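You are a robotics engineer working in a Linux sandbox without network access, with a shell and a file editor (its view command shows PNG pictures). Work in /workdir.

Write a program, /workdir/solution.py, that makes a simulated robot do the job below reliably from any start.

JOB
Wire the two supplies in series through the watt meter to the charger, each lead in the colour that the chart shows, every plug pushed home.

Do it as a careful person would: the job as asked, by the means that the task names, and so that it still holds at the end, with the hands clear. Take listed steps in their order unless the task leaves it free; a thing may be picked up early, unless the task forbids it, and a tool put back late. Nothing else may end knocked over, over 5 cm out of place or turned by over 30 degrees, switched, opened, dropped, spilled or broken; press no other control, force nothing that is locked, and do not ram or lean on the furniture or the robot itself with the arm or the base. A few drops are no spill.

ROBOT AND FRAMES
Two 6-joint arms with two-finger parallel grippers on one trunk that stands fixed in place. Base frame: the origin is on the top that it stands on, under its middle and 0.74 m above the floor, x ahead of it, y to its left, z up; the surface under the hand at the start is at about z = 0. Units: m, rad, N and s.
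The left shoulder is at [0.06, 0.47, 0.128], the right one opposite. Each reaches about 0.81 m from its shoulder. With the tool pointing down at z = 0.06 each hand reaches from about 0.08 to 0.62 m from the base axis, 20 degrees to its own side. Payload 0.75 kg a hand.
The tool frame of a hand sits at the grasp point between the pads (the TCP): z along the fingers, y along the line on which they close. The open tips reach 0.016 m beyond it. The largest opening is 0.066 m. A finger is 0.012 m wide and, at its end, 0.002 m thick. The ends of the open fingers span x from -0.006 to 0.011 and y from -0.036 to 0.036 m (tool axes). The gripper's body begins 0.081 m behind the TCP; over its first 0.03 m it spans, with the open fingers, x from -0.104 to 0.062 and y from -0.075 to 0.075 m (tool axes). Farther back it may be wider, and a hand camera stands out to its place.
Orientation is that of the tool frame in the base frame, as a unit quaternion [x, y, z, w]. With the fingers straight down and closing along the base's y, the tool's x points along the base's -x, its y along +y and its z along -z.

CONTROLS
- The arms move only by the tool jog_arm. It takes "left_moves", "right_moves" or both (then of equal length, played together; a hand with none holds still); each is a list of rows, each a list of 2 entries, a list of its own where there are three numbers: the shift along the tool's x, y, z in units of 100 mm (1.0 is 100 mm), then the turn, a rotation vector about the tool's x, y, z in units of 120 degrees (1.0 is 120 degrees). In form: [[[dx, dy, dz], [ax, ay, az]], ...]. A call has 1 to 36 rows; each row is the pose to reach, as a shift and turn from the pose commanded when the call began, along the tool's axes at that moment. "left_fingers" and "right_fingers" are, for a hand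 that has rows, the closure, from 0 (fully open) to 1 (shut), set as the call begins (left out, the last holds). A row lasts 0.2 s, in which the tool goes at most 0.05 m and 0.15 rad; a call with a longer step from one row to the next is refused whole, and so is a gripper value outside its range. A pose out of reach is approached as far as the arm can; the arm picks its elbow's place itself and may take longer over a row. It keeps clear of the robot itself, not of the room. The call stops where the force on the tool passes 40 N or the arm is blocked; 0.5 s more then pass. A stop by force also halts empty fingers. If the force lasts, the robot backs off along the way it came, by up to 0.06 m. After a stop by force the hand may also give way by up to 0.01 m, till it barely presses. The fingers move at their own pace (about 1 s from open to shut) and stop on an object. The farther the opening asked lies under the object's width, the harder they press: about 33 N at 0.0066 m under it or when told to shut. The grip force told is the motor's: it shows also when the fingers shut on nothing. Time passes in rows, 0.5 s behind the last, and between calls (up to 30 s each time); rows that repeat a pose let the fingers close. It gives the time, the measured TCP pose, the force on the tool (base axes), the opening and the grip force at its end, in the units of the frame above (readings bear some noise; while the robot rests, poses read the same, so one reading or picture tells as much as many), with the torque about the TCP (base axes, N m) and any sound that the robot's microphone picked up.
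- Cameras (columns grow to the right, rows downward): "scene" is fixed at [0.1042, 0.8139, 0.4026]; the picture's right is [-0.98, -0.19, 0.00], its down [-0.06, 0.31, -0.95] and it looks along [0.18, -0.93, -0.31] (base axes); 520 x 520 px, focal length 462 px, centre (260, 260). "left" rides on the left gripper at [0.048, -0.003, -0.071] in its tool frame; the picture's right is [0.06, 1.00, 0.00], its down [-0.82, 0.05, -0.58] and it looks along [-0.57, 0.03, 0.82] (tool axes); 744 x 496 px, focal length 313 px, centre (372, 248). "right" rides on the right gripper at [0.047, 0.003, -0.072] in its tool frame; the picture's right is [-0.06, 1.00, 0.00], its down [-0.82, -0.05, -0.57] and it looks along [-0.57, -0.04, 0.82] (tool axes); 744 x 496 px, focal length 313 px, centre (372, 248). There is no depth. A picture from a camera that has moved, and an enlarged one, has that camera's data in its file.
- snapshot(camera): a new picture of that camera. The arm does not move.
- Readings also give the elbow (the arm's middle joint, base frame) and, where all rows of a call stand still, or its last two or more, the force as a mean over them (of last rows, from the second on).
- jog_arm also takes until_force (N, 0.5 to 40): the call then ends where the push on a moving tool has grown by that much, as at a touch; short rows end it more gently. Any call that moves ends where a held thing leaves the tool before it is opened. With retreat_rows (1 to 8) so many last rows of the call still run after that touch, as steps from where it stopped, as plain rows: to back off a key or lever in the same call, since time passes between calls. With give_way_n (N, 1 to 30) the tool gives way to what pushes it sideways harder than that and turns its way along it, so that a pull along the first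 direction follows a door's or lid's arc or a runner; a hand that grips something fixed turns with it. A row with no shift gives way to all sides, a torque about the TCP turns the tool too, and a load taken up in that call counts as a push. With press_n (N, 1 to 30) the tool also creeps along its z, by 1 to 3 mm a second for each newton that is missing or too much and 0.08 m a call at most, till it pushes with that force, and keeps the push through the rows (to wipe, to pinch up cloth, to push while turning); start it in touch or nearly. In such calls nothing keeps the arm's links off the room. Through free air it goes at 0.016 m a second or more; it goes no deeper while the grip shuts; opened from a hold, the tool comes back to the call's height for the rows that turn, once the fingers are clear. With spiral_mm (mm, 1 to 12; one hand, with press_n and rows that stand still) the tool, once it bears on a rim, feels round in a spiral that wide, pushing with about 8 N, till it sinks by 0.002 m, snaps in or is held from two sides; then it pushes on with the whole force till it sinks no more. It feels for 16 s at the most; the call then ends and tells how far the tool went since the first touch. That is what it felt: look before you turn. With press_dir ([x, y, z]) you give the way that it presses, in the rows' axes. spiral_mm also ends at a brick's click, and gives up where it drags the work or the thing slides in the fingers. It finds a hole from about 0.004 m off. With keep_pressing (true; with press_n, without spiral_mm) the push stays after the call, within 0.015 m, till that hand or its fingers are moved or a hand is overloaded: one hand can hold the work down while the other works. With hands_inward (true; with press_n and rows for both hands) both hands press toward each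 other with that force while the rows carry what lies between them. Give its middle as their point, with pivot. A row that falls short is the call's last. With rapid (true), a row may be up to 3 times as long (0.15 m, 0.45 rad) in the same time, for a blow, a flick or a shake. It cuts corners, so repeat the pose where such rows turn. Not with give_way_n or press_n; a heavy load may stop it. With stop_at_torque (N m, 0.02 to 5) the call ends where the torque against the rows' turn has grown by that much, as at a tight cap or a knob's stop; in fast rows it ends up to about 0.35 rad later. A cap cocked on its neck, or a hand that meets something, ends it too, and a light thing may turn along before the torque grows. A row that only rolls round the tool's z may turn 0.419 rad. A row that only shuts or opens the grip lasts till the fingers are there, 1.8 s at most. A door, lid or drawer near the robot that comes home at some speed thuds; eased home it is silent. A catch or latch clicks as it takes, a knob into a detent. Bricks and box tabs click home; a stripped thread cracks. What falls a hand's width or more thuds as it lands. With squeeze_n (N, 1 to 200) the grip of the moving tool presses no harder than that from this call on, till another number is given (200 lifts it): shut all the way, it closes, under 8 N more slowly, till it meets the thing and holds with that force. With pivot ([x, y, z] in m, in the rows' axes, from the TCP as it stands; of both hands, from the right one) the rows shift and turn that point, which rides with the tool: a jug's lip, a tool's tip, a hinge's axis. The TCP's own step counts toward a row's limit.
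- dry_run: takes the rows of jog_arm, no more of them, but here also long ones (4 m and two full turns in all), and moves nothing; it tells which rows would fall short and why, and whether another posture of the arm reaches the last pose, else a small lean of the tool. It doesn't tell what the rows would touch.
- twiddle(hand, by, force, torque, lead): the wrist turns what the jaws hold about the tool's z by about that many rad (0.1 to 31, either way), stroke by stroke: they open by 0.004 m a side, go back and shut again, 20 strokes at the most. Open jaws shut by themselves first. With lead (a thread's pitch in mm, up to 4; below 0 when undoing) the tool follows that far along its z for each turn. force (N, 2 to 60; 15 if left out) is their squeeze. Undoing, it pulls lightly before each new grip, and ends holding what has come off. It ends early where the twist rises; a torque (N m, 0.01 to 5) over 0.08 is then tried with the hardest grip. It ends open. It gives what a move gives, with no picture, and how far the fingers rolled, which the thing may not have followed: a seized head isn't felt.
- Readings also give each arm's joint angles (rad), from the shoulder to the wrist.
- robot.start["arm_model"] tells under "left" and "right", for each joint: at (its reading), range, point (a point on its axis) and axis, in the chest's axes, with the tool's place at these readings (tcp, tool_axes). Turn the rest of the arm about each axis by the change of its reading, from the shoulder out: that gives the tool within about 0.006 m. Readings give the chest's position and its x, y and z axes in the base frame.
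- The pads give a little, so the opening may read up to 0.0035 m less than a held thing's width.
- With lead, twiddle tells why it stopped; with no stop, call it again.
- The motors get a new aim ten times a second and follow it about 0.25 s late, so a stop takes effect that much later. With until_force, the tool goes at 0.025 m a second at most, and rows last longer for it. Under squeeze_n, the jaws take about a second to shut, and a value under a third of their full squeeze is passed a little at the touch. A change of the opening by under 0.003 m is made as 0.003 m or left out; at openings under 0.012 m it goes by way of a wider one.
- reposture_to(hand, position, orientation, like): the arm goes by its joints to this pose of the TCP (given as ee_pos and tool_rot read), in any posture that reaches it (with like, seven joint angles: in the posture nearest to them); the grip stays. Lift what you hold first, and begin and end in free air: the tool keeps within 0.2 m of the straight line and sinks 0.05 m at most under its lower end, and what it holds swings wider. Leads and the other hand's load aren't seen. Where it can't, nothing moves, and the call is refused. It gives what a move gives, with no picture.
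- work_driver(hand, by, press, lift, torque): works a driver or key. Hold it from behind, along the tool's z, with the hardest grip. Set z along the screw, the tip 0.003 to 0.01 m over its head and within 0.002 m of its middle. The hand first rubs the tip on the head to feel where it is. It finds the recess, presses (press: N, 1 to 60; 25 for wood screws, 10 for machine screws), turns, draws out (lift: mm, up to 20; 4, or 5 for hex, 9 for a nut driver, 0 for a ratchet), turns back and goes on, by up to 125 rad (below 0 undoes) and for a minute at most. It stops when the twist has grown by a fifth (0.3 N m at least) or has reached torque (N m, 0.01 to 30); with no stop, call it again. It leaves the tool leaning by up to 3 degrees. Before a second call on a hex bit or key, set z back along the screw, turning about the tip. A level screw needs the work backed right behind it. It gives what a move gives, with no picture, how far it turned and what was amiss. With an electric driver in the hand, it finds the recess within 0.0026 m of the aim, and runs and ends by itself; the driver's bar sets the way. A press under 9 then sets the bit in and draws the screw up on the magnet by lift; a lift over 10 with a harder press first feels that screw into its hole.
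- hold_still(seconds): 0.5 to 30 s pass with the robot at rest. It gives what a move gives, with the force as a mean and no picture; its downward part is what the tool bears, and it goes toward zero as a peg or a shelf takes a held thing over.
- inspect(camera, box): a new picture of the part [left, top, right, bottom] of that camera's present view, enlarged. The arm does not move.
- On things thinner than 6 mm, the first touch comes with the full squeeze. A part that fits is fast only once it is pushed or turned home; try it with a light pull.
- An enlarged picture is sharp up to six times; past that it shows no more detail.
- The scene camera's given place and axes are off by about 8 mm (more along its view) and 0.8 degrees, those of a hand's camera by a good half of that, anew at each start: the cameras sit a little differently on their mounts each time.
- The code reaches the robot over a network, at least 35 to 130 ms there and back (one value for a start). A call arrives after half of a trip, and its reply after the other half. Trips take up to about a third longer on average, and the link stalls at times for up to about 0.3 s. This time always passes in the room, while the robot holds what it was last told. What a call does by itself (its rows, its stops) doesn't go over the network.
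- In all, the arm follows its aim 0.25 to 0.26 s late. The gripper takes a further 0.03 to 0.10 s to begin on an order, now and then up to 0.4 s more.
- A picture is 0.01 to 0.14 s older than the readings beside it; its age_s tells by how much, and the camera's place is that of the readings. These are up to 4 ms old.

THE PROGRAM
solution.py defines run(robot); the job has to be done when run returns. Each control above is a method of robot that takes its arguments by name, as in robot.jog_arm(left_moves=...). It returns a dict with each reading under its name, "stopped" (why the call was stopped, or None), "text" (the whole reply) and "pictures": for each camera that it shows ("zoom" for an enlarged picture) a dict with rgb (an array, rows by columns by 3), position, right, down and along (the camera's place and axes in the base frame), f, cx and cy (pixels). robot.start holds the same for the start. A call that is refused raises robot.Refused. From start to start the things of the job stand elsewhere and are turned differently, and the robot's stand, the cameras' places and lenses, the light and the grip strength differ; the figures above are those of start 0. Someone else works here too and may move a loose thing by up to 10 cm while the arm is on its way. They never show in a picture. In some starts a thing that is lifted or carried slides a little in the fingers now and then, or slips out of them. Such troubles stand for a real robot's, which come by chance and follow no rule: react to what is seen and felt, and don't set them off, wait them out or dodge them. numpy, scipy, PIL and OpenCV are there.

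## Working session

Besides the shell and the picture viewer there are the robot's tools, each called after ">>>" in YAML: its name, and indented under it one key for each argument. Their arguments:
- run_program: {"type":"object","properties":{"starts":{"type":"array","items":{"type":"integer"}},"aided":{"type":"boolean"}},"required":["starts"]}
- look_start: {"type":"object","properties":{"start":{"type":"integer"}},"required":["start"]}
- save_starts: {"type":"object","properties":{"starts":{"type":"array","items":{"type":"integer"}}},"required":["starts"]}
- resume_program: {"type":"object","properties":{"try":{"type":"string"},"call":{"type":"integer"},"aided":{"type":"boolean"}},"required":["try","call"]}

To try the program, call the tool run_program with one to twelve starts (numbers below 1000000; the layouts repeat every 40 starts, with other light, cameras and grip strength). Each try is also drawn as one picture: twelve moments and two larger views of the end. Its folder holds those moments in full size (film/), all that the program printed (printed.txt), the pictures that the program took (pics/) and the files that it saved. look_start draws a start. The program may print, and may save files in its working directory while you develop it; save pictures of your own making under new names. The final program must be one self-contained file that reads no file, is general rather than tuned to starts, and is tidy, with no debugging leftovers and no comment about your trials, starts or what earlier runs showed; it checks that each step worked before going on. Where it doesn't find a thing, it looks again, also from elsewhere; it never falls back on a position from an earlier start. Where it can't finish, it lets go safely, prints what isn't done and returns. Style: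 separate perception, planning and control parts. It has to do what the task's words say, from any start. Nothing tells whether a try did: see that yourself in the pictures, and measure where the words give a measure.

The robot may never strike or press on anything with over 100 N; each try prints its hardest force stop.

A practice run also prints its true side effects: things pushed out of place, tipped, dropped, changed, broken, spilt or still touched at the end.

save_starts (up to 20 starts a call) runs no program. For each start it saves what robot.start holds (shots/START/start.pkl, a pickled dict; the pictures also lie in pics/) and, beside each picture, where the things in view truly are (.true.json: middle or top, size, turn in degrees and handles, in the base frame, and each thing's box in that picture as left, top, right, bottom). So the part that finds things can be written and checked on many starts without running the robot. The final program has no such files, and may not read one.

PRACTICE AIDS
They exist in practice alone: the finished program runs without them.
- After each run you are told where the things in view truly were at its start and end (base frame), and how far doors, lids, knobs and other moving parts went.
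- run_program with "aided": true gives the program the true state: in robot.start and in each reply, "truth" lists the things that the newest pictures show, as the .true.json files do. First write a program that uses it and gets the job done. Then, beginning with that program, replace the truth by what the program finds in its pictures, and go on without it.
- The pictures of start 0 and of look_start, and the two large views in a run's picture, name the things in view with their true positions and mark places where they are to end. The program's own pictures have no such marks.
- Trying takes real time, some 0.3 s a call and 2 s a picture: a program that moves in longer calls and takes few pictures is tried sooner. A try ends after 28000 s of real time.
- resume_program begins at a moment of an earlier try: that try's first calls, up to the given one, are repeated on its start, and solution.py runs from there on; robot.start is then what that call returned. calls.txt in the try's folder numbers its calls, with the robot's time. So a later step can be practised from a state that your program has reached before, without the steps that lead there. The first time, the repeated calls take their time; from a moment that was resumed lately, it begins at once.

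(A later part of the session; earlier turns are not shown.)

```bash
cd /workdir && cat src/o_lookout.py src/p_job.py
```

```text
# ======================================================================================
# Control: looking round
# ======================================================================================

STATION = np.array([0.25, 0.2, 0.55])  # Where the left camera looks down from; the right one opposite.
# Where the left camera sees most of the panel from: its place, and the hand's yaw and pitch in degrees.
PANEL_VIEWS = (([0.13, 0.18, 0.2], -10, 38), ([0.14, 0.03, 0.2], 5, 38), ([0.16, 0.1, 0.18], 0, 42),
               ([0.17, 0.22, 0.22], -20, 35), ([0.12, 0.08, 0.24], 0, 35))


class Lookout:
    """Takes the hands' cameras to where they see the mat and the panel."""

    def __init__(self, hands, calibration):
        self.hands, self.calibration = hands, calibration
        self.map_shifts = {hand.side: np.zeros(3) for hand in hands}

    @property
    def rig(self):
        return self.calibration.rig

    def park(self, hand, shift=(0, 0, 0)):
        """Take a hand high up, to where its camera sees its half of the mat between the open fingers."""
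        lifts = [hand.pose.shifted([0, 0, height - hand.pose.p[2]]) for height in (0.14, 0.11, 0.08, 0.05)
                 if height > hand.pose.p[2] + 0.01]
        for lifted in itertools.islice(filter(hand.reaches, lifts), 1):
            hand.go(lifted, speed=0.02)
        tool = hand.behind_camera((STATION + shift) * [1, hand.sign, 1], hand_axes(hand.sign * 90 * DEG, -45 * DEG))
        eye, gap = tool(hand.mount.p), tool(FINGERTIP)
        aim = eye + (gap - eye) * eye[2] / (eye[2] - gap[2])
        hand.go(tool.shifted([STATION[0] + shift[0] - aim[0], 0, 0]), speed=0.046, opening=FULL_OPENING)

    def mat_map(self, hand, shift):
        """A map of a hand's half of the mat, from its station shifted by so much."""
        self.park(hand, shift)
        views = [hand.look(np.array([[x, hand.sign * y, 0] for x in (0.04, 0.46) for y in span]))
                 for span in ((-0.17, 0.17), (0.15, 0.49))]
        for view in views:
            view.camera = view.camera.shifted(self.map_shifts[hand.side])
        return MatMap(views, self.rig, [0.26, hand.sign * 0.16], [0.25, 0.34])

    def correct_maps(self, mapped, found):
        """Learn how far the maps are off, from a plug that was then seen from close by."""
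        miss = (found.middle - mapped.middle) * [1, 1, 0]
        if np.linalg.norm(miss) < 0.01:
            self.map_shifts[mapped.mat.side] += 0.5 * miss

    def search_rig(self, view):
        """Look for the row of sockets at any distance. True if it was found."""
        fixes, before = [], self.calibration.state[-3:].copy()
        for distance in np.arange(0.26, 0.50, 0.03):
            self.calibration.suppose_rig([distance, 0.03, 0.0], [0.015, 0.1, 4 * DEG])
            fix = self.calibration.locate(view)
            if fix:
                fixes.append((sum(fix.support.values()), distance, fix))
        support, distance, fix = max(fixes, key=lambda entry: entry[0], default=(0, 0, None))
        note("search", support, distance)
        if support < 3.0:
            self.calibration.suppose_rig(before, [0.015, 0.015, 2 * DEG])
            return False
        self.calibration.suppose_rig([distance, 0.03, 0.0], [0.05, 0.2, 10 * DEG])
        self.calibration.learn(view, fix)
        return True

    def see_panel(self, view):
        """Measure a view against the sockets and learn from it. None if they aren't made out."""
        fix = self.calibration.locate(view)
        note("panel", fix and (fix.camera.twist_from(self.calibration.forecast(view)[0]) * np.repeat([1000, 1 / DEG], 3)).round(1), fix and np.round(list(fix.support.values()), 1))
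        if fix is None or sum(fix.support.values()) < 1.3:
            return None
        self.calibration.learn(view, fix)
        return fix

    def look_from(self, hand, place, yaw, pitch):
        """A picture with the camera at a place; place and yaw are given as for the left hand."""
        hand.go(hand.behind_camera(np.multiply(place, [1, hand.sign, 1]), hand_axes(hand.sign * yaw * DEG, pitch * DEG)),
                opening=FULL_OPENING)
        return hand.look()

    def find_rig(self, hand):
        """Find the rig wherever it stands, from one place after the other."""
        if not any(self.search_rig(self.look_from(hand, *place)) for place in PANEL_VIEWS):
            raise Setback("the sockets were not found")

    def look_at_sockets(self, hand, along):
        """A view of the sockets round a place along the panel, and its fix. Finds a moved rig again."""
        for attempt in range(3):
            hand.go(self.rig @ Pose([-0.04, along + 0.02 * attempt * hand.sign, 0.125], hand_axes(0, 20 * DEG)), opening=FULL_OPENING)
            view = hand.look(self.rig(np.array(list(itertools.product((0, -0.05), (along - 0.12, along + 0.12), (0.02, 0.06))))))
            fix = self.see_panel(view)
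            if fix:
                return view, fix
            self.find_rig(hand)
        raise Setback("the sockets were not made out")

    def measure_camera(self, hand):
        """Find how a hand's camera truly sits, from its fingertips against the mat."""
        views = [hand.lens]
        for x, y in ((0.14, 0.2), (0.11, 0.17), (0.13, 0.23), (0.10, 0.13), (0.15, 0.26), (0.09, 0.2)):
            views.append(self.look_from(hand, [x, y, 0.18], 0, 0))
            mount = measure_mount(views, hand.told_mount) if len(views) > 3 else None
            if mount:
                hand.mount = mount
                break
        note(hand.side, "mount", len(views), hand.mount.twist_from(hand.told_mount)[:3] * 1000)

    def calibrate(self):
        """Find the rig, and with its sockets each arm's errors."""
        self.park(self.hands[1])
        for hand in self.hands:
            self.measure_camera(hand)
            if hand is self.hands[0]:
                self.find_rig(hand)
            fixes = filter(None, (self.see_panel(self.look_from(hand, *place)) for place in PANEL_VIEWS[hand is self.hands[0]:]))
            if not list(itertools.islice(fixes, 1 if hand is self.hands[0] else 2)):
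                self.find_rig(hand)
            for y in (0.04, 0.18):
                hand.go(Pose([self.rig.p[0] - 0.05, hand.sign * y, 0.095], hand_axes(self.rig.yaw, 22 * DEG)))
                self.see_panel(hand.look())
            self.park(hand)


# ======================================================================================
# Control: the job
# ======================================================================================

MOST_STEPS = 80
CARRY_HEIGHT = 0.075
HOLD_FORCE = 27.0
FIRST_PUSHES, LATER_PUSHES = np.arange(10, 36, 2.5), (10, 17, 22, 26, 42)
HOME_GAP = 2.3 * MM  # A plug that stands farther off the panel is not home.
PLUG_BOX = np.array(list(itertools.product((-0.05, 0.03), (-0.025, 0.025), (0.0,))))
SOCKET_BOX = np.array(list(itertools.product((0.0,), (-0.035, 0.035), (-0.014, 0.014))))


class Job:
    """The whole job.

    `filled` are the sockets with a plug, `standing` gives the gaps of those that are not home, and
    `unchecked` were worked on since they were last seen.
    """

    def __init__(self, robot):
        self.robot, start = Link(robot), robot.start
        chest = Pose(start["chest position"], np.array(start["chest axes"]).T)
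        self.calibration = Calibration({side: Chain(start["arm_model"][side], chest) for side in SIDES})
        self.hands = [Hand(self.robot, side, self.calibration) for side in SIDES]
        self.links = dict(LINKS)
        self.lookout, self.planner = Lookout(self.hands, self.calibration), Planner(self.hands, self.links)
        self.filled, self.standing, self.unchecked = set(), {}, set()
        self.pressed_again, self.phantoms = [], []

    @property
    def rig(self):
        return self.calibration.rig

    @property
    def to_press(self):
        return [name for name in self.standing if self.pressed_again.count(name) < 3]

    def colour_for(self, socket):
        return next(colour for link, colour in self.links.items() if socket in link)

    def run(self):
        """Do the job, step by step. True if a last look finds every plug home."""
        if not any(self.attempt(self.lookout.calibrate) for _ in range(3)):
            return False
        for _ in range(MOST_STEPS):
            if self.unchecked:
                self.attempt(self.check, [self.unchecked.pop()])
            elif self.to_press:
                self.attempt(self.press_again, self.to_press[0])
            elif len(self.filled) < len(SOCKETS):
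                self.attempt(self.take_step)
            elif self.attempt(self.check_all) and len(self.filled) == len(SOCKETS) and not self.to_press:
                return not self.standing
        return False

    def attempt(self, action, *arguments):
        """Do something, then clear the hands whether it worked or not. True if it worked."""
        try:
            action(*arguments)
            return True
        except Setback as setback:
            note("SETBACK", setback)
            return False
        finally:
            for hand in self.hands:
                self.clear(hand)

    def clear(self, hand):
        """Let go and take a hand up and away."""
        for back in (0.0, 0.02, 0.05) if hand.pose.p[2] < 0.3 else ():
            try:
                if hand.opening < 0.018:
                    hand.arm.grip(0.024)
                if back:
                    hand.go(hand.pose.shifted([-back, 0, 0.01]), speed=0.01)
                return self.lookout.park(hand)
            except Setback as setback:
                note("SETBACK in clear", setback)
                continue

    def helper_of(self, hand):
        return next(other for other in self.hands if other is not hand)

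    # ---- Looking ----

    def survey(self):
        """Map the mat from above, and from other places as long as plugs are missing."""
        maps = []
        for shift in ((0, 0, 0), (0.05, 0.05, 0), (-0.05, -0.04, -0.03)):
            maps += [self.lookout.mat_map(hand, shift) for hand in self.hands]
            bench = Bench(maps, self.rig, self.links, self.filled, self.phantoms)
            note("bench", bench.sure, " ".join("%s%.2f" % (p.colour[0], p.score) for p in bench.loose), bench=bench)
            if bench.sure:
                break
        return bench

    def check(self, sockets):
        """Look at neighbouring sockets and bring the record of them up to date.

        A socket that shows neither a plug nor its bare rim is looked at again from the side.
        """
        hand = self.planner.hand_for(self.rig, sockets[0])
        self.clear(self.helper_of(hand))
        for aside in (0.0, 0.02, -0.02):
            view, fix = self.lookout.look_at_sockets(hand, np.mean([socket_point(name)[1] for name in sockets]) + aside)
            gaps = {name: plug_gap(view, fix.camera, name, self.colour_for(name)) for name in sockets}
            if all(gaps[name] is not None or fix.support.get(name, 0) > 0.75 for name in sockets):
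                break
        for name, gap in gaps.items():
            self.standing.pop(name, None)
            self.filled.discard(name)
            if gap is not None:
                self.filled.add(name)
                if gap > HOME_GAP:
                    self.standing[name] = gap
            note("state", name, name in self.filled, self.standing.get(name))

    def check_all(self):
        names = list(SOCKETS)
        for pair in zip(names[::2], names[1::2]):
            self.check(pair)

    # ---- Moving leads ----

    def take_step(self):
        bench = self.survey()
        step = self.planner.next_step(bench)
        if step is None:
            self.phantoms.clear()
            self.planner.missed.clear()
            self.check_all()
            raise Setback("no loose plug is in sight and within reach")
        note("STEP", step.hand.side, step.plug.colour, step.plug.middle[:2] * 1000, round(step.plug.pose.yaw / DEG), step.socket or (step.spot and "spot%s" % (step.spot.p[:2] * 1000).round()) or "drag%s%s" % ((step.on_cable.p[:2] * 1000).round(), (step.shift[:2] * 1000).round()), "cost %.2f" % step.cost, [round(v) for v in (step.grip.behind / MM, step.grip.pitch / DEG, step.grip.roll / DEG, step.grip.yaw / DEG, step.grip.opening / MM)], bench=bench)
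        tool = step.grip.tool(step.on_cable or step.plug.pose)
        self.planner.missed.append(tool)
        step.hand.go(tool.shifted([0, 0, 0.13]), tool.shifted([0, 0, 0.07]), speed=0.046)
        if step.on_cable:
            return self.drag(step)
        held, taken_at = self.pick(step)
        try:
            if step.socket:
                self.unchecked.add(step.socket)
                self.plug_in(step.hand, step.plug.colour, held, step.socket)
            else:
                self.lay_down(step.hand, step.spot @ upright(held).inverse)
        except Setback as setback:
            note("SETBACK", setback)
            if 0.009 < step.hand.opening < 0.016:
                self.lay_down(step.hand, taken_at)
        else:
            self.planner.missed.pop()

    def come_down(self, hand, tool, height, opening):
        hand.go(tool.shifted([0, 0, height + 0.015]), tool.shifted([0, 0, height]), speed=0.012, opening=opening)
        note("miss", (hand.pose.p - tool.p - [0, 0, height]) * 1000)

    def pick(self, step):
        """Grip a plug on the mat. Returns its pose in the tool's frame, and the tool's pose."""
        hand, plug = step.hand, step.plug
        for height, reach in ((0.022, 0.025), (0.0, 0.005)):
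            plug = plug_from_close(hand.look(plug.pose(PLUG_BOX * 1.3)), self.rig, plug, reach)
            if plug is None:
                self.phantoms.append(step.plug)
                raise Setback("the plug is not where it was")
            note("plug at", (plug.middle - step.plug.middle) * 1000, rotation_vector(step.plug.pose.R.T @ plug.pose.R) / DEG)
            self.come_down(hand, step.grip.tool(plug.pose), height, step.grip.opening)
        self.lookout.correct_maps(step.plug, plug)
        held = between_pads(hand.pose.inverse @ plug.pose)
        hand.arm.grip(0.0)
        note("opening", hand.opening)
        if abs(hand.opening - 0.012) > 0.0022:
            raise Setback("the fingers didn't shut on the plug alone")
        return held, hand.pose

    def drag(self, step):
        """Take a plug's cable and drag the plug into the open."""
        hand = step.hand
        place = cable_from_close(hand.look(step.on_cable(PLUG_BOX)), self.rig, step.plug.colour, step.on_cable)
        if place is None:
            raise Setback("the cable is not where it was")
        tool = step.grip.tool(place)
        self.come_down(hand, tool, 0.0, step.grip.opening)
        hand.arm.grip(0.0)
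        note("cable opening", hand.opening)
        hand.carry(tool.shifted([0, 0, 6 * MM]))
        hand.carry(tool.shifted(step.shift + [0, 0, 6 * MM]))

    def bring(self, hand, tool):
        """Lift a held plug and carry it to above a pose of the tool, round the rig's corner if need be."""
        lifted = hand.pose.shifted([0, 0, CARRY_HEIGHT + 5 * MM - hand.pose.p[2]])
        above = tool.shifted([0, 0, lifted.p[2] - tool.p[2]])
        near = [pose.shifted(-self.rig.R[:, 0] * max(0.0, self.rig.inverse(pose.p)[0] + 0.055)) for pose in (lifted, above)]
        stops = [hand.pose]
        for stop in (lifted, *near, above):
            if np.abs(stop.twist_from(stops[-1])).max() > 4 * MM and (stop is above or hand.reaches(stop)):
                stops.append(stop)
        for stop in stops[1:]:
            hand.carry(stop)

    def lay_down(self, hand, tool):
        if np.linalg.norm((tool.p - hand.pose.p)[:2]) > 0.01:
            self.bring(hand, tool)
        hand.go(tool.shifted([0, 0, 2 * MM]), speed=0.012)

    # ---- Plugging in ----

    def in_hand(self, view, hand, colour, held):
        held = plug_in_hand(view, colour, held)
        if held is None or hand.opening < 0.009:
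            raise Setback("the plug is no longer in the hand")
        note("held", held.p * 1000, np.arctan2(-held.R[2, 0], -held.R[0, 0]) / DEG)
        return held

    def plug_in(self, hand, colour, held, socket):
        """Carry a held plug to its socket, line it up by eye and by touch, and push it home."""
        self.bring(hand, before_socket(self.rig, socket, 0.03) @ upright(held).inverse)
        held = self.in_hand(hand.look((hand.pose @ held)(PLUG_BOX)), hand, colour, held)
        for _ in range(4):
            held, insertion, sight_line = self.line_up(hand, colour, held, socket)
            if insertion.sound(sight_line) and insertion.enter() and self.press_home(insertion, socket, FIRST_PUSHES):
                self.filled.add(socket)
                note("CHECK" if insertion.snapped else "NOSNAP", socket)
                return hand.arm.grip(0.026)
            note("RETRY")
            insertion.back_out()
        raise Setback("the plug didn't go in")

    def line_up(self, hand, colour, held, socket):
        """Bring a held plug before its socket and see how the two stand to each other.

        Returns the plug's pose in the tool's frame, the insertion and the line of sight.
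        """
        for _ in range(3):
            tools = [before_socket(self.rig, socket, gap) @ upright(held).inverse for gap in (0.017, 0.009)]
            if clearance(self.rig, (), tools[1].shifted(self.rig.R[:, 0] * (0.009 + PIN_LENGTH)), 0.012) < 0.5 * MM:
                raise Setback("the plug has turned too far in the fingers")
            hand.go(*tools, speed=0.008)
            view = hand.look(np.vstack([(hand.pose @ held)([[-0.04, 0, 0]]), self.rig(socket_point(socket) + SOCKET_BOX)]))
            held, fix = self.in_hand(view, hand, colour, held), self.calibration.locate(view)
            if fix is None or fix.support.get(socket, 0) < 0.4:
                note("no rim", fix and fix.support)
                self.calibration.loosen_rig([5 * MM, 5 * MM, 1 * DEG])
                continue
            seen = (fix.camera @ hand.mount.inverse @ held).shifted(-socket_point(socket))
            note("tip", seen(PIN_TIP) * 1000, "axis", seen.R[1:, 0] / DEG)
            if np.linalg.norm(seen(PIN_TIP)[1:]) < 4.5 * MM and np.linalg.norm(seen.R[1:, 0]) < 3 * DEG:
                tip = hand.pose @ Pose(held(PIN_TIP))
                square = tip.moved(np.r_[-self.rig.R @ seen(PIN_TIP), self.rig.R @ np.cross(seen.R[:, 0], [1, 0, 0])])
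                insertion = Insertion(hand, self.rig.R, held(PIN_TIP), square @ Pose(-held(PIN_TIP)))
                return held, insertion, unit(square.p - view.camera.p)
            self.calibration.learn(view, fix)
        raise Setback("the socket was not made out")

    def press_home(self, insertion, socket, forces):
        """Push a plug along its axis, harder and harder, till it snaps in. False if the socket doesn't hold it.

        Before the push gets hard enough to turn the rig, the other hand holds that down.
        """
        helper, braced = self.helper_of(insertion.hand), False
        turning_force = 10.0 / (abs(socket_point(socket)[1]) + RIG_HALF_WIDTH)
        try:
            for force in forces:
                if insertion.snapped or insertion.depth > PIN_LENGTH + 6 * MM:
                    break
                if not braced and (force > turning_force or insertion.depth > PIN_LENGTH):
                    braced = True
                    self.hold_rig(helper, socket)
                if not insertion.press(force):
                    break
            return insertion.snapped or insertion.depth > CLASPED
        finally:
            shift = max(0.0, insertion.depth - PIN_LENGTH)
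            insertion.hand.arm.relax()
            self.calibration.loosen_rig(np.array([0.5 * MM, 0.3 * MM, 0.1 * DEG]) * (1 + shift / MM))
            if braced:
                helper.arm.relax()
                self.lookout.park(helper)

    def hold_rig(self, helper, socket):
        """Press the rig onto the mat with the idle hand's fingertips."""
        tool = self.planner.brace(self.rig, helper, socket)
        if tool:
            helper.go(tool.shifted([0, 0.03 * helper.sign, 0.2]), tool.shifted([0, 0, 0.04]), opening=0.0)
            helper.go(tool.shifted([0, 0, 5 * MM]), speed=0.01)
            for force in (8, HOLD_FORCE):
                helper.arm.push(helper.arm.angles, helper.arm.lag[:, 0], FINGERTIP * [0, 0, 1], [0, 0, -force])
                note("hold", self.rig.inverse(helper.pose(FINGERTIP * [0, 0, 1])) * 1000, np.round(helper.arm.told("wrist_force")))

    def press_again(self, socket):
        """Take hold of a plug that stands off the panel and push it home."""
        note("AGAIN", socket, self.standing[socket])
        self.pressed_again.append(socket)
        self.unchecked.add(socket)
        hand, plug = self.planner.hand_for(self.rig, socket), self.rig @ Pose(socket_point(socket) - [self.standing[socket], 0, 0])
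        tool = Grip(behind=21 * MM).tool(plug)
        hand.go(tool.shifted([0, 0, 0.1]))
        self.come_down(hand, tool, 0.0, 0.024)
        tip = (hand.pose.inverse @ plug)(PIN_TIP)
        hand.arm.grip(0.0)
        if abs(hand.opening - 0.012) < 0.0022:
            mouth = hand.pose.shifted(self.rig.R[:, 0] * (self.standing[socket] - PIN_LENGTH))
            self.press_home(Insertion(hand, self.rig.R, tip, mouth), socket, LATER_PUSHES)


def run(robot):
    job = Job(robot)
    if job.run():
        print("All five leads are plugged in, and every plug is home.")
        return
    for name in SOCKETS:
        if name not in job.filled or name in job.standing:
            print(f"Not done: the {job.colour_for(name)} plug for {name} is not home.")
    print("The job could not be finished and checked.")
```

```bash
cd /workdir && cat src/g_mat.py src/h_bench.py
```

```text
# ======================================================================================
# Perception: plugs and cables on the mat
# ======================================================================================

COLOURS = ("black", "red", "yellow")
# What the leads' colours look like, relative to the mat's.
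RED_ON_MAT, YELLOW_ON_MAT = np.array([1.45, 0.33, 0.30]), np.array([1.55, 1.12, 0.32])
CABLE_STEP = 5 * MM
ROBOT_FEET = [((0.0, 0.0), 0.052), ((0.06, 0.47), 0.112), ((0.06, -0.47), 0.112)]


def behind_rig(rig, eye, points):
    """Which points on the bench lie under the rig or are hidden by it."""
    eye, points = rig.inverse(eye), rig.inverse(points)
    hidden = np.zeros(points.shape[:-1], bool)
    for height, half_width in [(0.0, RIG_HALF_WIDTH), (0.016, RIG_HALF_WIDTH)] + [(z, BOX_HALF_WIDTH) for z in (0.03, 0.05, 0.075)]:
        crossing = points + (eye - points) * ((height - points[..., 2:]) / (eye[2] - points[..., 2:]))
        hidden |= (crossing[..., 0] > -0.004) & (np.abs(crossing[..., 1]) < half_width + 0.002)
    return hidden


def colour_shares(image, seen):
    """How much of each place black, red and yellow cover, with the mat as the reference."""
    coarse, known = image[::4, ::4], seen[::4, ::4]
    blueness = coarse[..., 2] / (coarse[..., 0] + 10)
    mat = np.median(coarse[known & (blueness >= np.percentile(blueness[known], 45))], 0)
    bare, red, yellow = np.moveaxis(image / mat @ np.linalg.inv([np.ones(3), RED_ON_MAT, YELLOW_ON_MAT]), -1, 0)
    total = np.maximum(bare + red + yellow, 0.05)
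    level = np.where(seen, cv2.blur(total, (3, 3)), 0).astype(np.float32)
    light = np.clip(cv2.morphologyEx(level, cv2.MORPH_CLOSE, cv2.getStructuringElement(cv2.MORPH_ELLIPSE, (27, 27))), 0.62, 1.1)
    vivid = (np.maximum(red, 0) + np.maximum(yellow, 0)) / total
    black = np.clip((0.8 - total / light) / 0.22, 0, 1) * np.clip(2.6 - 4 * vivid, 0, 1)
    shares = np.stack([black] + [(part - 0.04) / np.maximum(total, 0.6 * light) / 0.8 for part in (red, yellow)])
    return (np.clip(shares, 0, 1) * seen).astype(np.float32)


class MatMap:
    """The mat seen from above, a millimetre to a cell, put together from views of one place."""

    def __init__(self, views, rig, middle, half_size):
        self.origin = np.subtract(middle[:2], half_size)
        self.side, self.eye = views[0].side, views[0].camera.p
        x, y = np.meshgrid(*(np.arange(round(2 * half / MM)) * MM for half in half_size), indexing="ij")
        points = np.stack([x + self.origin[0], y + self.origin[1], np.full_like(x, BODY_HALF)], -1)
        clear = np.all([np.hypot(points[..., 0] - a, points[..., 1] - b) > r for (a, b), r in ROBOT_FEET], 0)
        self.shares, self.seen = np.zeros((3, *x.shape), np.float32), np.zeros(x.shape, bool)
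        for view in views:
            local = view.camera.inverse(points)
            pixels = view.project(local)
            seen = clear & view.shows(pixels) & past_fingers(view, local) & ~behind_rig(rig, view.camera.p, points)
            if seen[::4, ::4].sum() > 50:
                self.shares = np.maximum(self.shares, colour_shares(view.sample(pixels), seen))
                self.seen |= seen

    def sample(self, layer, points):
        """A layer's values at an array of (x, y) places; zero outside the map."""
        cells = ((np.reshape(points, (-1, points.shape[-2], 2)) - self.origin) / MM)[..., ::-1].astype(np.float32)
        return cv2.remap(layer.astype(np.float32, copy=False), cells, None, cv2.INTER_LINEAR).reshape(points.shape[:-1])

    def share(self, colour):
        return self.shares[COLOURS.index(colour)]

    def bridged(self, colour):
        """A colour's share, continued under the cables of other colours that cross it."""
        own = self.share(colour)
        closed = cv2.morphologyEx(own, cv2.MORPH_CLOSE, cv2.getStructuringElement(cv2.MORPH_ELLIPSE, (11, 11)))
        return np.maximum(own, np.minimum(0.9 * closed, self.shares.sum(0)))

    def apparent(self, points):
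        """Where points above the mat appear in the map."""
        return (self.eye + (points - self.eye) * (self.eye[2] - BODY_HALF) / (self.eye[2] - points[..., 2:]))[..., :2]

    def shows(self, point):
        return self.sample(self.seen, self.apparent(point)[None])[0] > 0.5

    def lifted(self, places, heights):
        """The points at these heights that appear at these places of the map."""
        shares = (self.eye[2] - heights) / (self.eye[2] - BODY_HALF)
        return np.column_stack([self.eye[:2] + (places - self.eye[:2]) * shares[:, None], heights])

    def clutter(self, pose, points, but=None):
        """How much of these places of a frame cables and plugs cover, one colour left out if asked."""
        places = pose.p[:2] + points @ pose.R[:2, :2].T
        shares = np.max([self.sample(self.share(colour), places) for colour in COLOURS if colour != but], 0)
        return np.clip(2 * shares - 0.8, 0, 1).mean()

    def bare_share(self, point):
        """How much of what is seen round a point is bare mat."""
        around = point[:2] + np.mgrid[-30:31:3, -30:31:3].reshape(2, -1).T * MM
        bare = self.sample(self.seen & (self.shares.sum(0) < 0.2), around)
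        return bare.sum() / max(self.sample(self.seen, around).sum(), 1.0)


@dataclass(eq=False)
class Plug:
    """A plug and its pose in the base frame, how well it was seen, and in which map or socket.

    The maps differ by some millimetres, so its sightings in the others are kept as well.
    """
    colour: str
    pose: Pose
    score: float
    mat: MatMap = None
    socket: str = None
    sightings: dict = field(default_factory=dict)

    @property
    def middle(self):
        return self.pose([-BODY_LENGTH / 2, 0, 0])

    @property
    def tail(self):
        return self.pose([-BODY_LENGTH - BOOT_LENGTH - 2 * MM, 0, 0])


def patch(along, across):
    """Points (x, y) of a plug's frame, from lists in millimetres; both sides of its axis."""
    return np.array([(x, side * y) for x in along for y in across for side in (-1, 1)]) * MM


PLUG_PATCHES = {
    "flanks": patch(np.linspace(-26, -4, 9), [4.3]), "spine": patch(np.linspace(-27, -3, 9), [1.5]),
    "left": np.abs(patch(np.linspace(-27, -3, 7), [9.5])) * [-1, 1], "right": np.abs(patch(np.linspace(-27, -3, 7), [9.5])) * [-1, -1],
    "shoulders": patch([4, 7], [5.0]), "hips": patch([-36, -39], [6.5]),
    "boot": patch([-32, -35], [1.5]), "cable": patch([-40, -43, -46], [0.3]),
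    "pin": patch([5, 8, 11, 14], [0.3]), "beside pin": patch([7, 11, 15], [5.0]), "beyond": patch([22, 25, 28], [0.3]),
}


def plug_scores(mat, layer, places, yaws):
    """How much like a plug a layer of the map looks, at rows of places and yaws."""
    turns = np.stack([np.cos(yaws), np.sin(yaws), -np.sin(yaws), np.cos(yaws)], -1).reshape(-1, 2, 2)

    def mean(values, name):
        return mat.sample(values, places[:, None] + PLUG_PATCHES[name] @ turns).mean(1)

    own = {name: mean(layer, name) for name in PLUG_PATCHES}
    body = 0.65 * own["flanks"] + 0.35 * own["spine"]
    edges = 0.2 * (own["left"] + own["right"]) + 0.25 * own["shoulders"] + 0.2 * own["hips"]
    brass = np.clip(3 * (mean(mat.share("yellow"), "pin") - mean(mat.share("yellow"), "beside pin")), 0, 1)
    ends = 0.15 * own["boot"] + 0.1 * own["cable"] + 0.1 * brass - 0.1 * own["beyond"] - 0.1 * own["pin"]
    return body - edges + ends * body


def find_plugs(mat, colour):
    """Things of one colour that look like plugs, the best first."""
    layer = mat.bridged(colour)
    cells = np.argwhere(((cv2.blur(layer, (7, 7)) > 0.6) & (cv2.blur(layer, (41, 41)) < 0.62))[::2, ::2])[:6000] * 2
    if not len(cells):
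        return []
    yaws = np.arange(0, 360, 15) * DEG
    middles = mat.origin + cells * MM
    fronts = BODY_LENGTH / 2 * np.column_stack([np.cos(yaws), np.sin(yaws)])
    scores = np.array([plug_scores(mat, layer, middles + front, np.full(len(cells), yaw)) for yaw, front in zip(yaws, fronts)])
    best, turn = scores.max(0), scores.argmax(0)
    plugs = []
    while best.max() > 0.45 and len(plugs) < 10:
        guess = np.r_[middles[best.argmax()], yaws[turn[best.argmax()]]]
        for reach in (1.0, 0.5, 0.25):
            trials = guess + reach * np.array(list(itertools.product([-2 * MM, 0, 2 * MM], [-2 * MM, 0, 2 * MM], [-0.12, 0, 0.12])))
            fronts = BODY_LENGTH / 2 * np.column_stack([np.cos(trials[:, 2]), np.sin(trials[:, 2])])
            scores = plug_scores(mat, layer, trials[:, :2] + fronts, trials[:, 2])
            guess, front = trials[scores.argmax()], fronts[scores.argmax()]
        plugs.append(Plug(colour, Pose.flat(*(guess[:2] + front), guess[2], BODY_HALF), float(scores.max()), mat))
        local = (middles - guess[:2]) @ plugs[-1].pose.R[:2, :2]
        best[(np.abs(local[:, 0]) < 0.026) & (np.abs(local[:, 1]) < 0.009)] = 0
        best[best.argmax()] *= np.linalg.norm(middles[best.argmax()] - guess[:2]) > 0.008
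    return plugs


def trace_cable(mat, colour, start, heading, ends):
    """Follow a cable from `start` by a beam search.

    Each of the `ends` is (x, y, heading on arrival), or None for anywhere. Returns for each the cost
    of the best way there, which is about the centimetres of it that no cable is seen on, and that way.
    """
    step = CABLE_STEP
    layer = mat.share(colour)
    hidden = np.maximum(np.delete(mat.shares, COLOURS.index(colour), 0).max(0), ~mat.seen)
    bends = np.array([-0.6, -0.36, -0.2, -0.08, 0, 0.08, 0.2, 0.36, 0.6])
    ways = (start + np.array([-3, -1.5, 0, 1.5, 3])[:, None] * MM * [-np.sin(heading), np.cos(heading)])[:, None]
    headings, costs = np.full(len(ways), heading), np.zeros(len(ways))
    results = [(np.inf, None)] * len(ends)
    for count in range(1, int(1.25 * CABLE_LENGTH / step)):
        turned = (headings[:, None] + bends).ravel()
        ahead = np.column_stack([np.cos(turned), np.sin(turned)])
        places = np.repeat(ways[:, -1], len(bends), 0) + step * ahead
        side = ahead[:, ::-1] * [-5.5 * MM, 5.5 * MM]
        probes = np.stack([places, places - step / 2 * ahead, places + side, places - side], 1)
        values = mat.sample(layer, probes)
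        on_cable = np.clip(1.7 * values[:, :2].mean(1) - 0.8 * values[:, 2:].min(1), 0, 1)
        on_cable = np.maximum(on_cable, 0.55 * mat.sample(hidden, probes[:, :2]).mean(1))
        totals = (costs[:, None] + 2.5 * bends ** 2).ravel() + 0.5 * (1 - on_cable)
        order = np.argsort(totals)
        cells = np.column_stack([places[order] / (2.5 * MM), wrap(turned[order]) / 0.2]).round().astype(int)
        keep = order[np.sort(np.unique(cells @ [1_000_000, 100, 1], return_index=True)[1])[:900]]
        ways = np.concatenate([ways[keep // len(bends)], places[keep, None]], 1)
        headings, costs = turned[keep], totals[keep]
        length_cost = (max(abs(count * step - TRACED_LENGTH) - 0.015, 0) / 0.02) ** 2 * 0.5
        for index, end in enumerate(ends):
            arrivals = costs + length_cost
            if end is not None:
                arrivals += ((ways[:, -1] - end[:2]) ** 2).sum(1) / (8 * MM) ** 2 + 2 * wrap(headings - end[2]) ** 2
            if arrivals.min() < results[index][0]:
                results[index] = (arrivals.min(), ways[arrivals.argmin()])
    return results


class Bench:
    """What lies where, from maps of the mat and from the record of the sockets that are filled.

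    `leads` gives for each link the plugs of the lead that it has or is to get, the loose ones first.
    `phantoms` are plugs of earlier maps that a close look didn't find.
    """

    def __init__(self, maps, rig, links, filled, phantoms):
        self.maps, self.rig, self.phantoms = maps, rig, phantoms
        self.seated = {name: Plug(colour, rig @ Pose(socket_point(name)), 1.0, socket=name)
                       for link, colour in links.items() for name in link if name in filled}
        self.leads = {link: [self.seated[name] for name in link if name in filled] for link in links}
        self.loose, self.cables, self.sure = [], {}, True
        for colour in COLOURS:
            open_links = [link for link in links if links[link] == colour and not filled.issuperset(link)]
            begun = {plug: link for link in open_links for plug in self.leads[link]}
            plugs = self.best_plugs(colour, 2 * len(open_links) - len(begun))
            self.loose += plugs
            self.sure &= len(plugs) + len(begun) == 2 * len(open_links) and all(plug.score > 0.7 for plug in plugs)
            fresh = [link for link in open_links if filled.isdisjoint(link)]
            leads = self.pair_up(list(begun) + plugs) if len(open_links) > 1 else [list(begun) + plugs]
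            for lead in sorted(filter(None, leads), key=lambda lead: -np.mean([plug.middle[1] for plug in lead])):
                self.leads[begun[lead[0]] if lead[0].socket else fresh.pop(0)] = lead[::-1]

    def best_plugs(self, colour, count):
        """The likeliest loose plugs of a colour, each taken from the map that shows it best."""
        sightings = []
        for mat in self.maps if count else []:
            for plug in find_plugs(mat, colour):
                plug.score -= 0.6 * np.clip(1 - mat.bare_share(plug.middle) / 0.35, 0, 1)
                plug.score -= 0.3 * np.linalg.norm(plug.middle[:2] - mat.eye[:2])
                plug.score -= 0.2 * sum(other.colour == colour and np.linalg.norm(plug.middle - other.middle) < 0.012
                                        for other in self.phantoms)
                if plug.score > 0.5 and not any(
                        other.colour == colour and np.linalg.norm(plug.middle[:2] - mat.apparent(other.middle)) < 0.018
                        for other in self.seated.values()):
                    sightings.append(plug)
        plugs = []
        for plug in sorted(sightings, key=lambda plug: -plug.score):
            distance, same = min(((np.linalg.norm(plug.middle - other.middle), other) for other in plugs
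                                  if plug.mat not in other.sightings), key=lambda entry: entry[0], default=(1.0, None))
            if distance > 0.026:
                plugs.append(same := plug)
            same.sightings[plug.mat] = plug
        return plugs[:count]

    @staticmethod
    def traces(mat, plug, others):
        """The best ways in a map from a plug to each of the others, and last to anywhere."""
        first, *ends = (one.sightings.get(mat, one) for one in [plug] + others)
        ends = [np.r_[mat.apparent(end.tail), end.pose.yaw] for end in ends] + [None]
        return trace_cable(mat, plug.colour, mat.apparent(first.tail), first.pose.yaw + np.pi, ends)

    def cable_costs(self, plug, others):
        """For each of the others, how unlikely it is that one cable joins it to this plug."""
        costs = np.full(len(others), 12.0)
        for mat in self.maps:
            if mat.shows(plug.tail):
                costs = np.minimum(costs, [cost for cost, _ in self.traces(mat, plug, others)[:-1]])
        return costs + [10 * np.linalg.norm(other.tail - plug.tail) for other in others]

    def pair_up(self, plugs):
        """Sort the four plugs of one colour, or those of them that were found, into their two leads."""
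        costs = {}
        for first, plug in enumerate(plugs[:-1]):
            for second, cost in enumerate(self.cable_costs(plug, plugs[first + 1:]), first + 1):
                costs[first, second] = cost + 100 * bool(plugs[second].socket)
        pairings = [((0, 1), (2, 3)), ((0, 2), (1, 3)), ((0, 3), (1, 2))]
        totals = [sum(costs.get(pair, 8.0) for pair in pairs) for pairs in pairings]
        note("pairings", plugs and plugs[0].colour, np.array(totals))
        self.sure &= sorted(totals)[1] > min(totals) + 3
        return [[plugs[index] for index in pair if index < len(plugs)] for pair in pairings[np.argmin(totals)]]

    def cable_in(self, mat, plug):
        """How badly a map shows a plug's cable, and points on it. Near a seated plug it is off the mat."""
        if (mat, plug) not in self.cables:
            mates = [other for lead in self.leads.values() if plug in lead for other in lead if other is not plug]
            *joined, (loose_cost, loose_way) = self.traces(mat, plug, mates)
            cost, way = min(joined + [(loose_cost + 6, loose_way)], key=lambda trace: trace[0])
            lengths = np.arange(len(way)) * CABLE_STEP
            from_socket = np.min([lengths[::order] + (0 if end.socket else 1)
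                                  for end, order in zip([plug] + mates, (1, -1))], 0)
            heights = np.interp(from_socket, [0.02, 0.15], [SOCKET_HEIGHT, CABLE_RADIUS])
            self.cables[mat, plug] = cost, mat.lifted(way, heights)
        return self.cables[mat, plug]

    def cable(self, plug, preferred):
        """Points on a plug's cable from its tail on, by the preferred map unless another shows it better."""
        maps = [mat for mat in self.maps if mat.shows(plug.tail)] or [preferred]
        best = min(maps, key=lambda mat: self.cable_in(mat, plug)[0] - 2 * (mat is preferred))
        return self.cable_in(best, plug)[1]

    def anchored(self, plug):
        """Points on the seated plugs and on their cables, as seen with this plug, short of its own tail."""
        points = [np.zeros((0, 3))] + [other.pose(np.outer(np.linspace(0, -0.04, 9), [1, 0, 0])) for other in self.seated.values()]
        for lead in self.leads.values():
            if lead and lead[-1].socket and np.linalg.norm(lead[-1].middle - plug.middle) < CABLE_LENGTH:
                points.append(self.cable(lead[-1], plug.mat)[:-12 if plug in lead else None])
        return np.vstack(points)

    def loops_over(self, plug):
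        """The cables of the finished links that lie over a loose plug's own cable."""
        mat, loops = plug.mat, []
        for lead in self.leads.values():
            if lead and lead[0].socket and len(lead) == 2 and np.linalg.norm(lead[0].middle - plug.middle) < CABLE_LENGTH:
                loop, own = self.cable(lead[0], mat), mat.apparent(self.cable(plug, mat))
                own = np.vstack([own, (own[1:] + own[:-1]) / 2])
                crossing = own[cdist(own, mat.apparent(loop)).min(1) < 5 * MM]
                if len(crossing) and (lead[0].colour == plug.colour or mat.sample(mat.share(plug.colour), crossing).min() < 0.5):
                    loops.append(loop)
        return loops

    def map_over(self, point):
        return min(self.maps, key=lambda mat: np.linalg.norm(mat.eye[:2] - point[:2]))


def cable_from_close(view, rig, colour, place):
    """A cable's exact place, looked for across its expected one. None if it isn't there."""
    mat = MatMap([view], rig, place.p, (0.06, 0.06))
    offsets = np.arange(-12, 13) * MM
    lines = place(np.stack(np.meshgrid(np.linspace(-0.01, 0.01, 5), offsets, [0.0]), -1)[:, :, 0])
    shares = ndimage.uniform_filter1d(mat.sample(mat.share(colour), lines[..., :2]).mean(1), 3) - 10 * np.abs(offsets)
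    return place @ Pose([0, offsets[shares.argmax()], 0]) if shares.max() > 0.4 else None


def plug_from_close(view, rig, plug, reach):
    """A loose plug's exact pose from a picture taken near by. None if it isn't within `reach`."""
    guesses = [plug.pose]
    if reach > 6 * MM:
        for found in find_plugs(MatMap([view], rig, plug.middle, (0.06, 0.06)), plug.colour):
            if np.linalg.norm(found.middle - plug.middle) < reach:
                turned = abs(wrap(found.pose.yaw - plug.pose.yaw)) > np.pi / 2
                guesses += [found.pose] + [found.pose @ Pose.flat(-BODY_LENGTH, 0, np.pi)] * int(turned)
    fixes = []
    for guess in guesses:
        guess = view.camera.inverse @ guess
        spread = plug_covariance(guess, [6 * MM, 6 * MM, 2.5 * MM], [12 * DEG, 6 * DEG, 12 * DEG])
        fixes.append(fit_plug(view, plug.colour, guess, guess, spread, spans=(4, 3, 2, 1, 0.6, 0.5)))
    note("close fits", [fix and np.round([fix.body, fix.front, fix.pin], 2).tolist() for fix in fixes])
    best = max(filter(None, fixes), key=lambda fix: fix.score, default=None)
    if best is None or best.score < 0.6:
        return None
    found = Plug(plug.colour, view.camera @ best.pose, best.score)
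    return found if np.linalg.norm(found.middle - plug.middle) < reach + 5 * MM else None


def plug_in_hand(view, colour, held):
    """The pose of a held plug in the tool's frame, starting from where it last was. None if unseen."""
    best, about = None, Pose([-BODY_LENGTH / 2, 0, 0])
    for count, (slide, tilt) in enumerate(((0, 0), (0, 0), (-5, 0), (5, 0), (0, -15), (0, 15), (-10, 0), (0, -30), (0, 30))):
        guess = view.mount.inverse @ held @ about @ Pose([slide * MM, 0, 0], rotation([0, tilt * DEG, 0])) @ about.inverse
        spread = plug_covariance(guess, [4 * MM, 1.5 * MM, 3 * MM], [3 * DEG, 8 * DEG, 2 * DEG])
        fix = fit_plug(view, colour, guess, guess, spread, spans=(3, 2, 1, 0.6, 0.5) if count else (1, 0.6, 0.5))
        if fix and (best is None or fix.score > best.score + 0.03):
            best = fix
        if count and best and best.score > 1.3:
            break
    note("in hand", best and np.round([best.body, best.front, best.pin], 2).tolist())
    return view.mount @ best.pose if best and best.score > 0.5 else None


def plug_gap(view, camera, name, colour):
    """How far a plug in a socket stands off the panel. None if no such plug is seen there.

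    `camera` is the view's pose in the rig's frame.
    """
    fixes = []
    for gap in (0, 5 * MM, 10 * MM):
        guess = camera.inverse @ Pose(socket_point(name) - [gap, 0, 0])
        spread = plug_covariance(guess, [4 * MM, 0.6 * MM, 0.3 * MM], [2 * DEG, 0.7 * DEG, 1.5 * DEG])
        fixes.append(fit_plug(view, colour, guess, guess, spread, spans=(3, 2, 1, 0.6)))
    best = max(filter(None, fixes), key=lambda fix: fix.body, default=None)
    note("gap", name, colour, best and (round(best.body, 2), round(-(camera @ best.pose).p[0] / MM, 1)))
    return -(camera @ best.pose).p[0] if best and best.body > 0.3 else None
```

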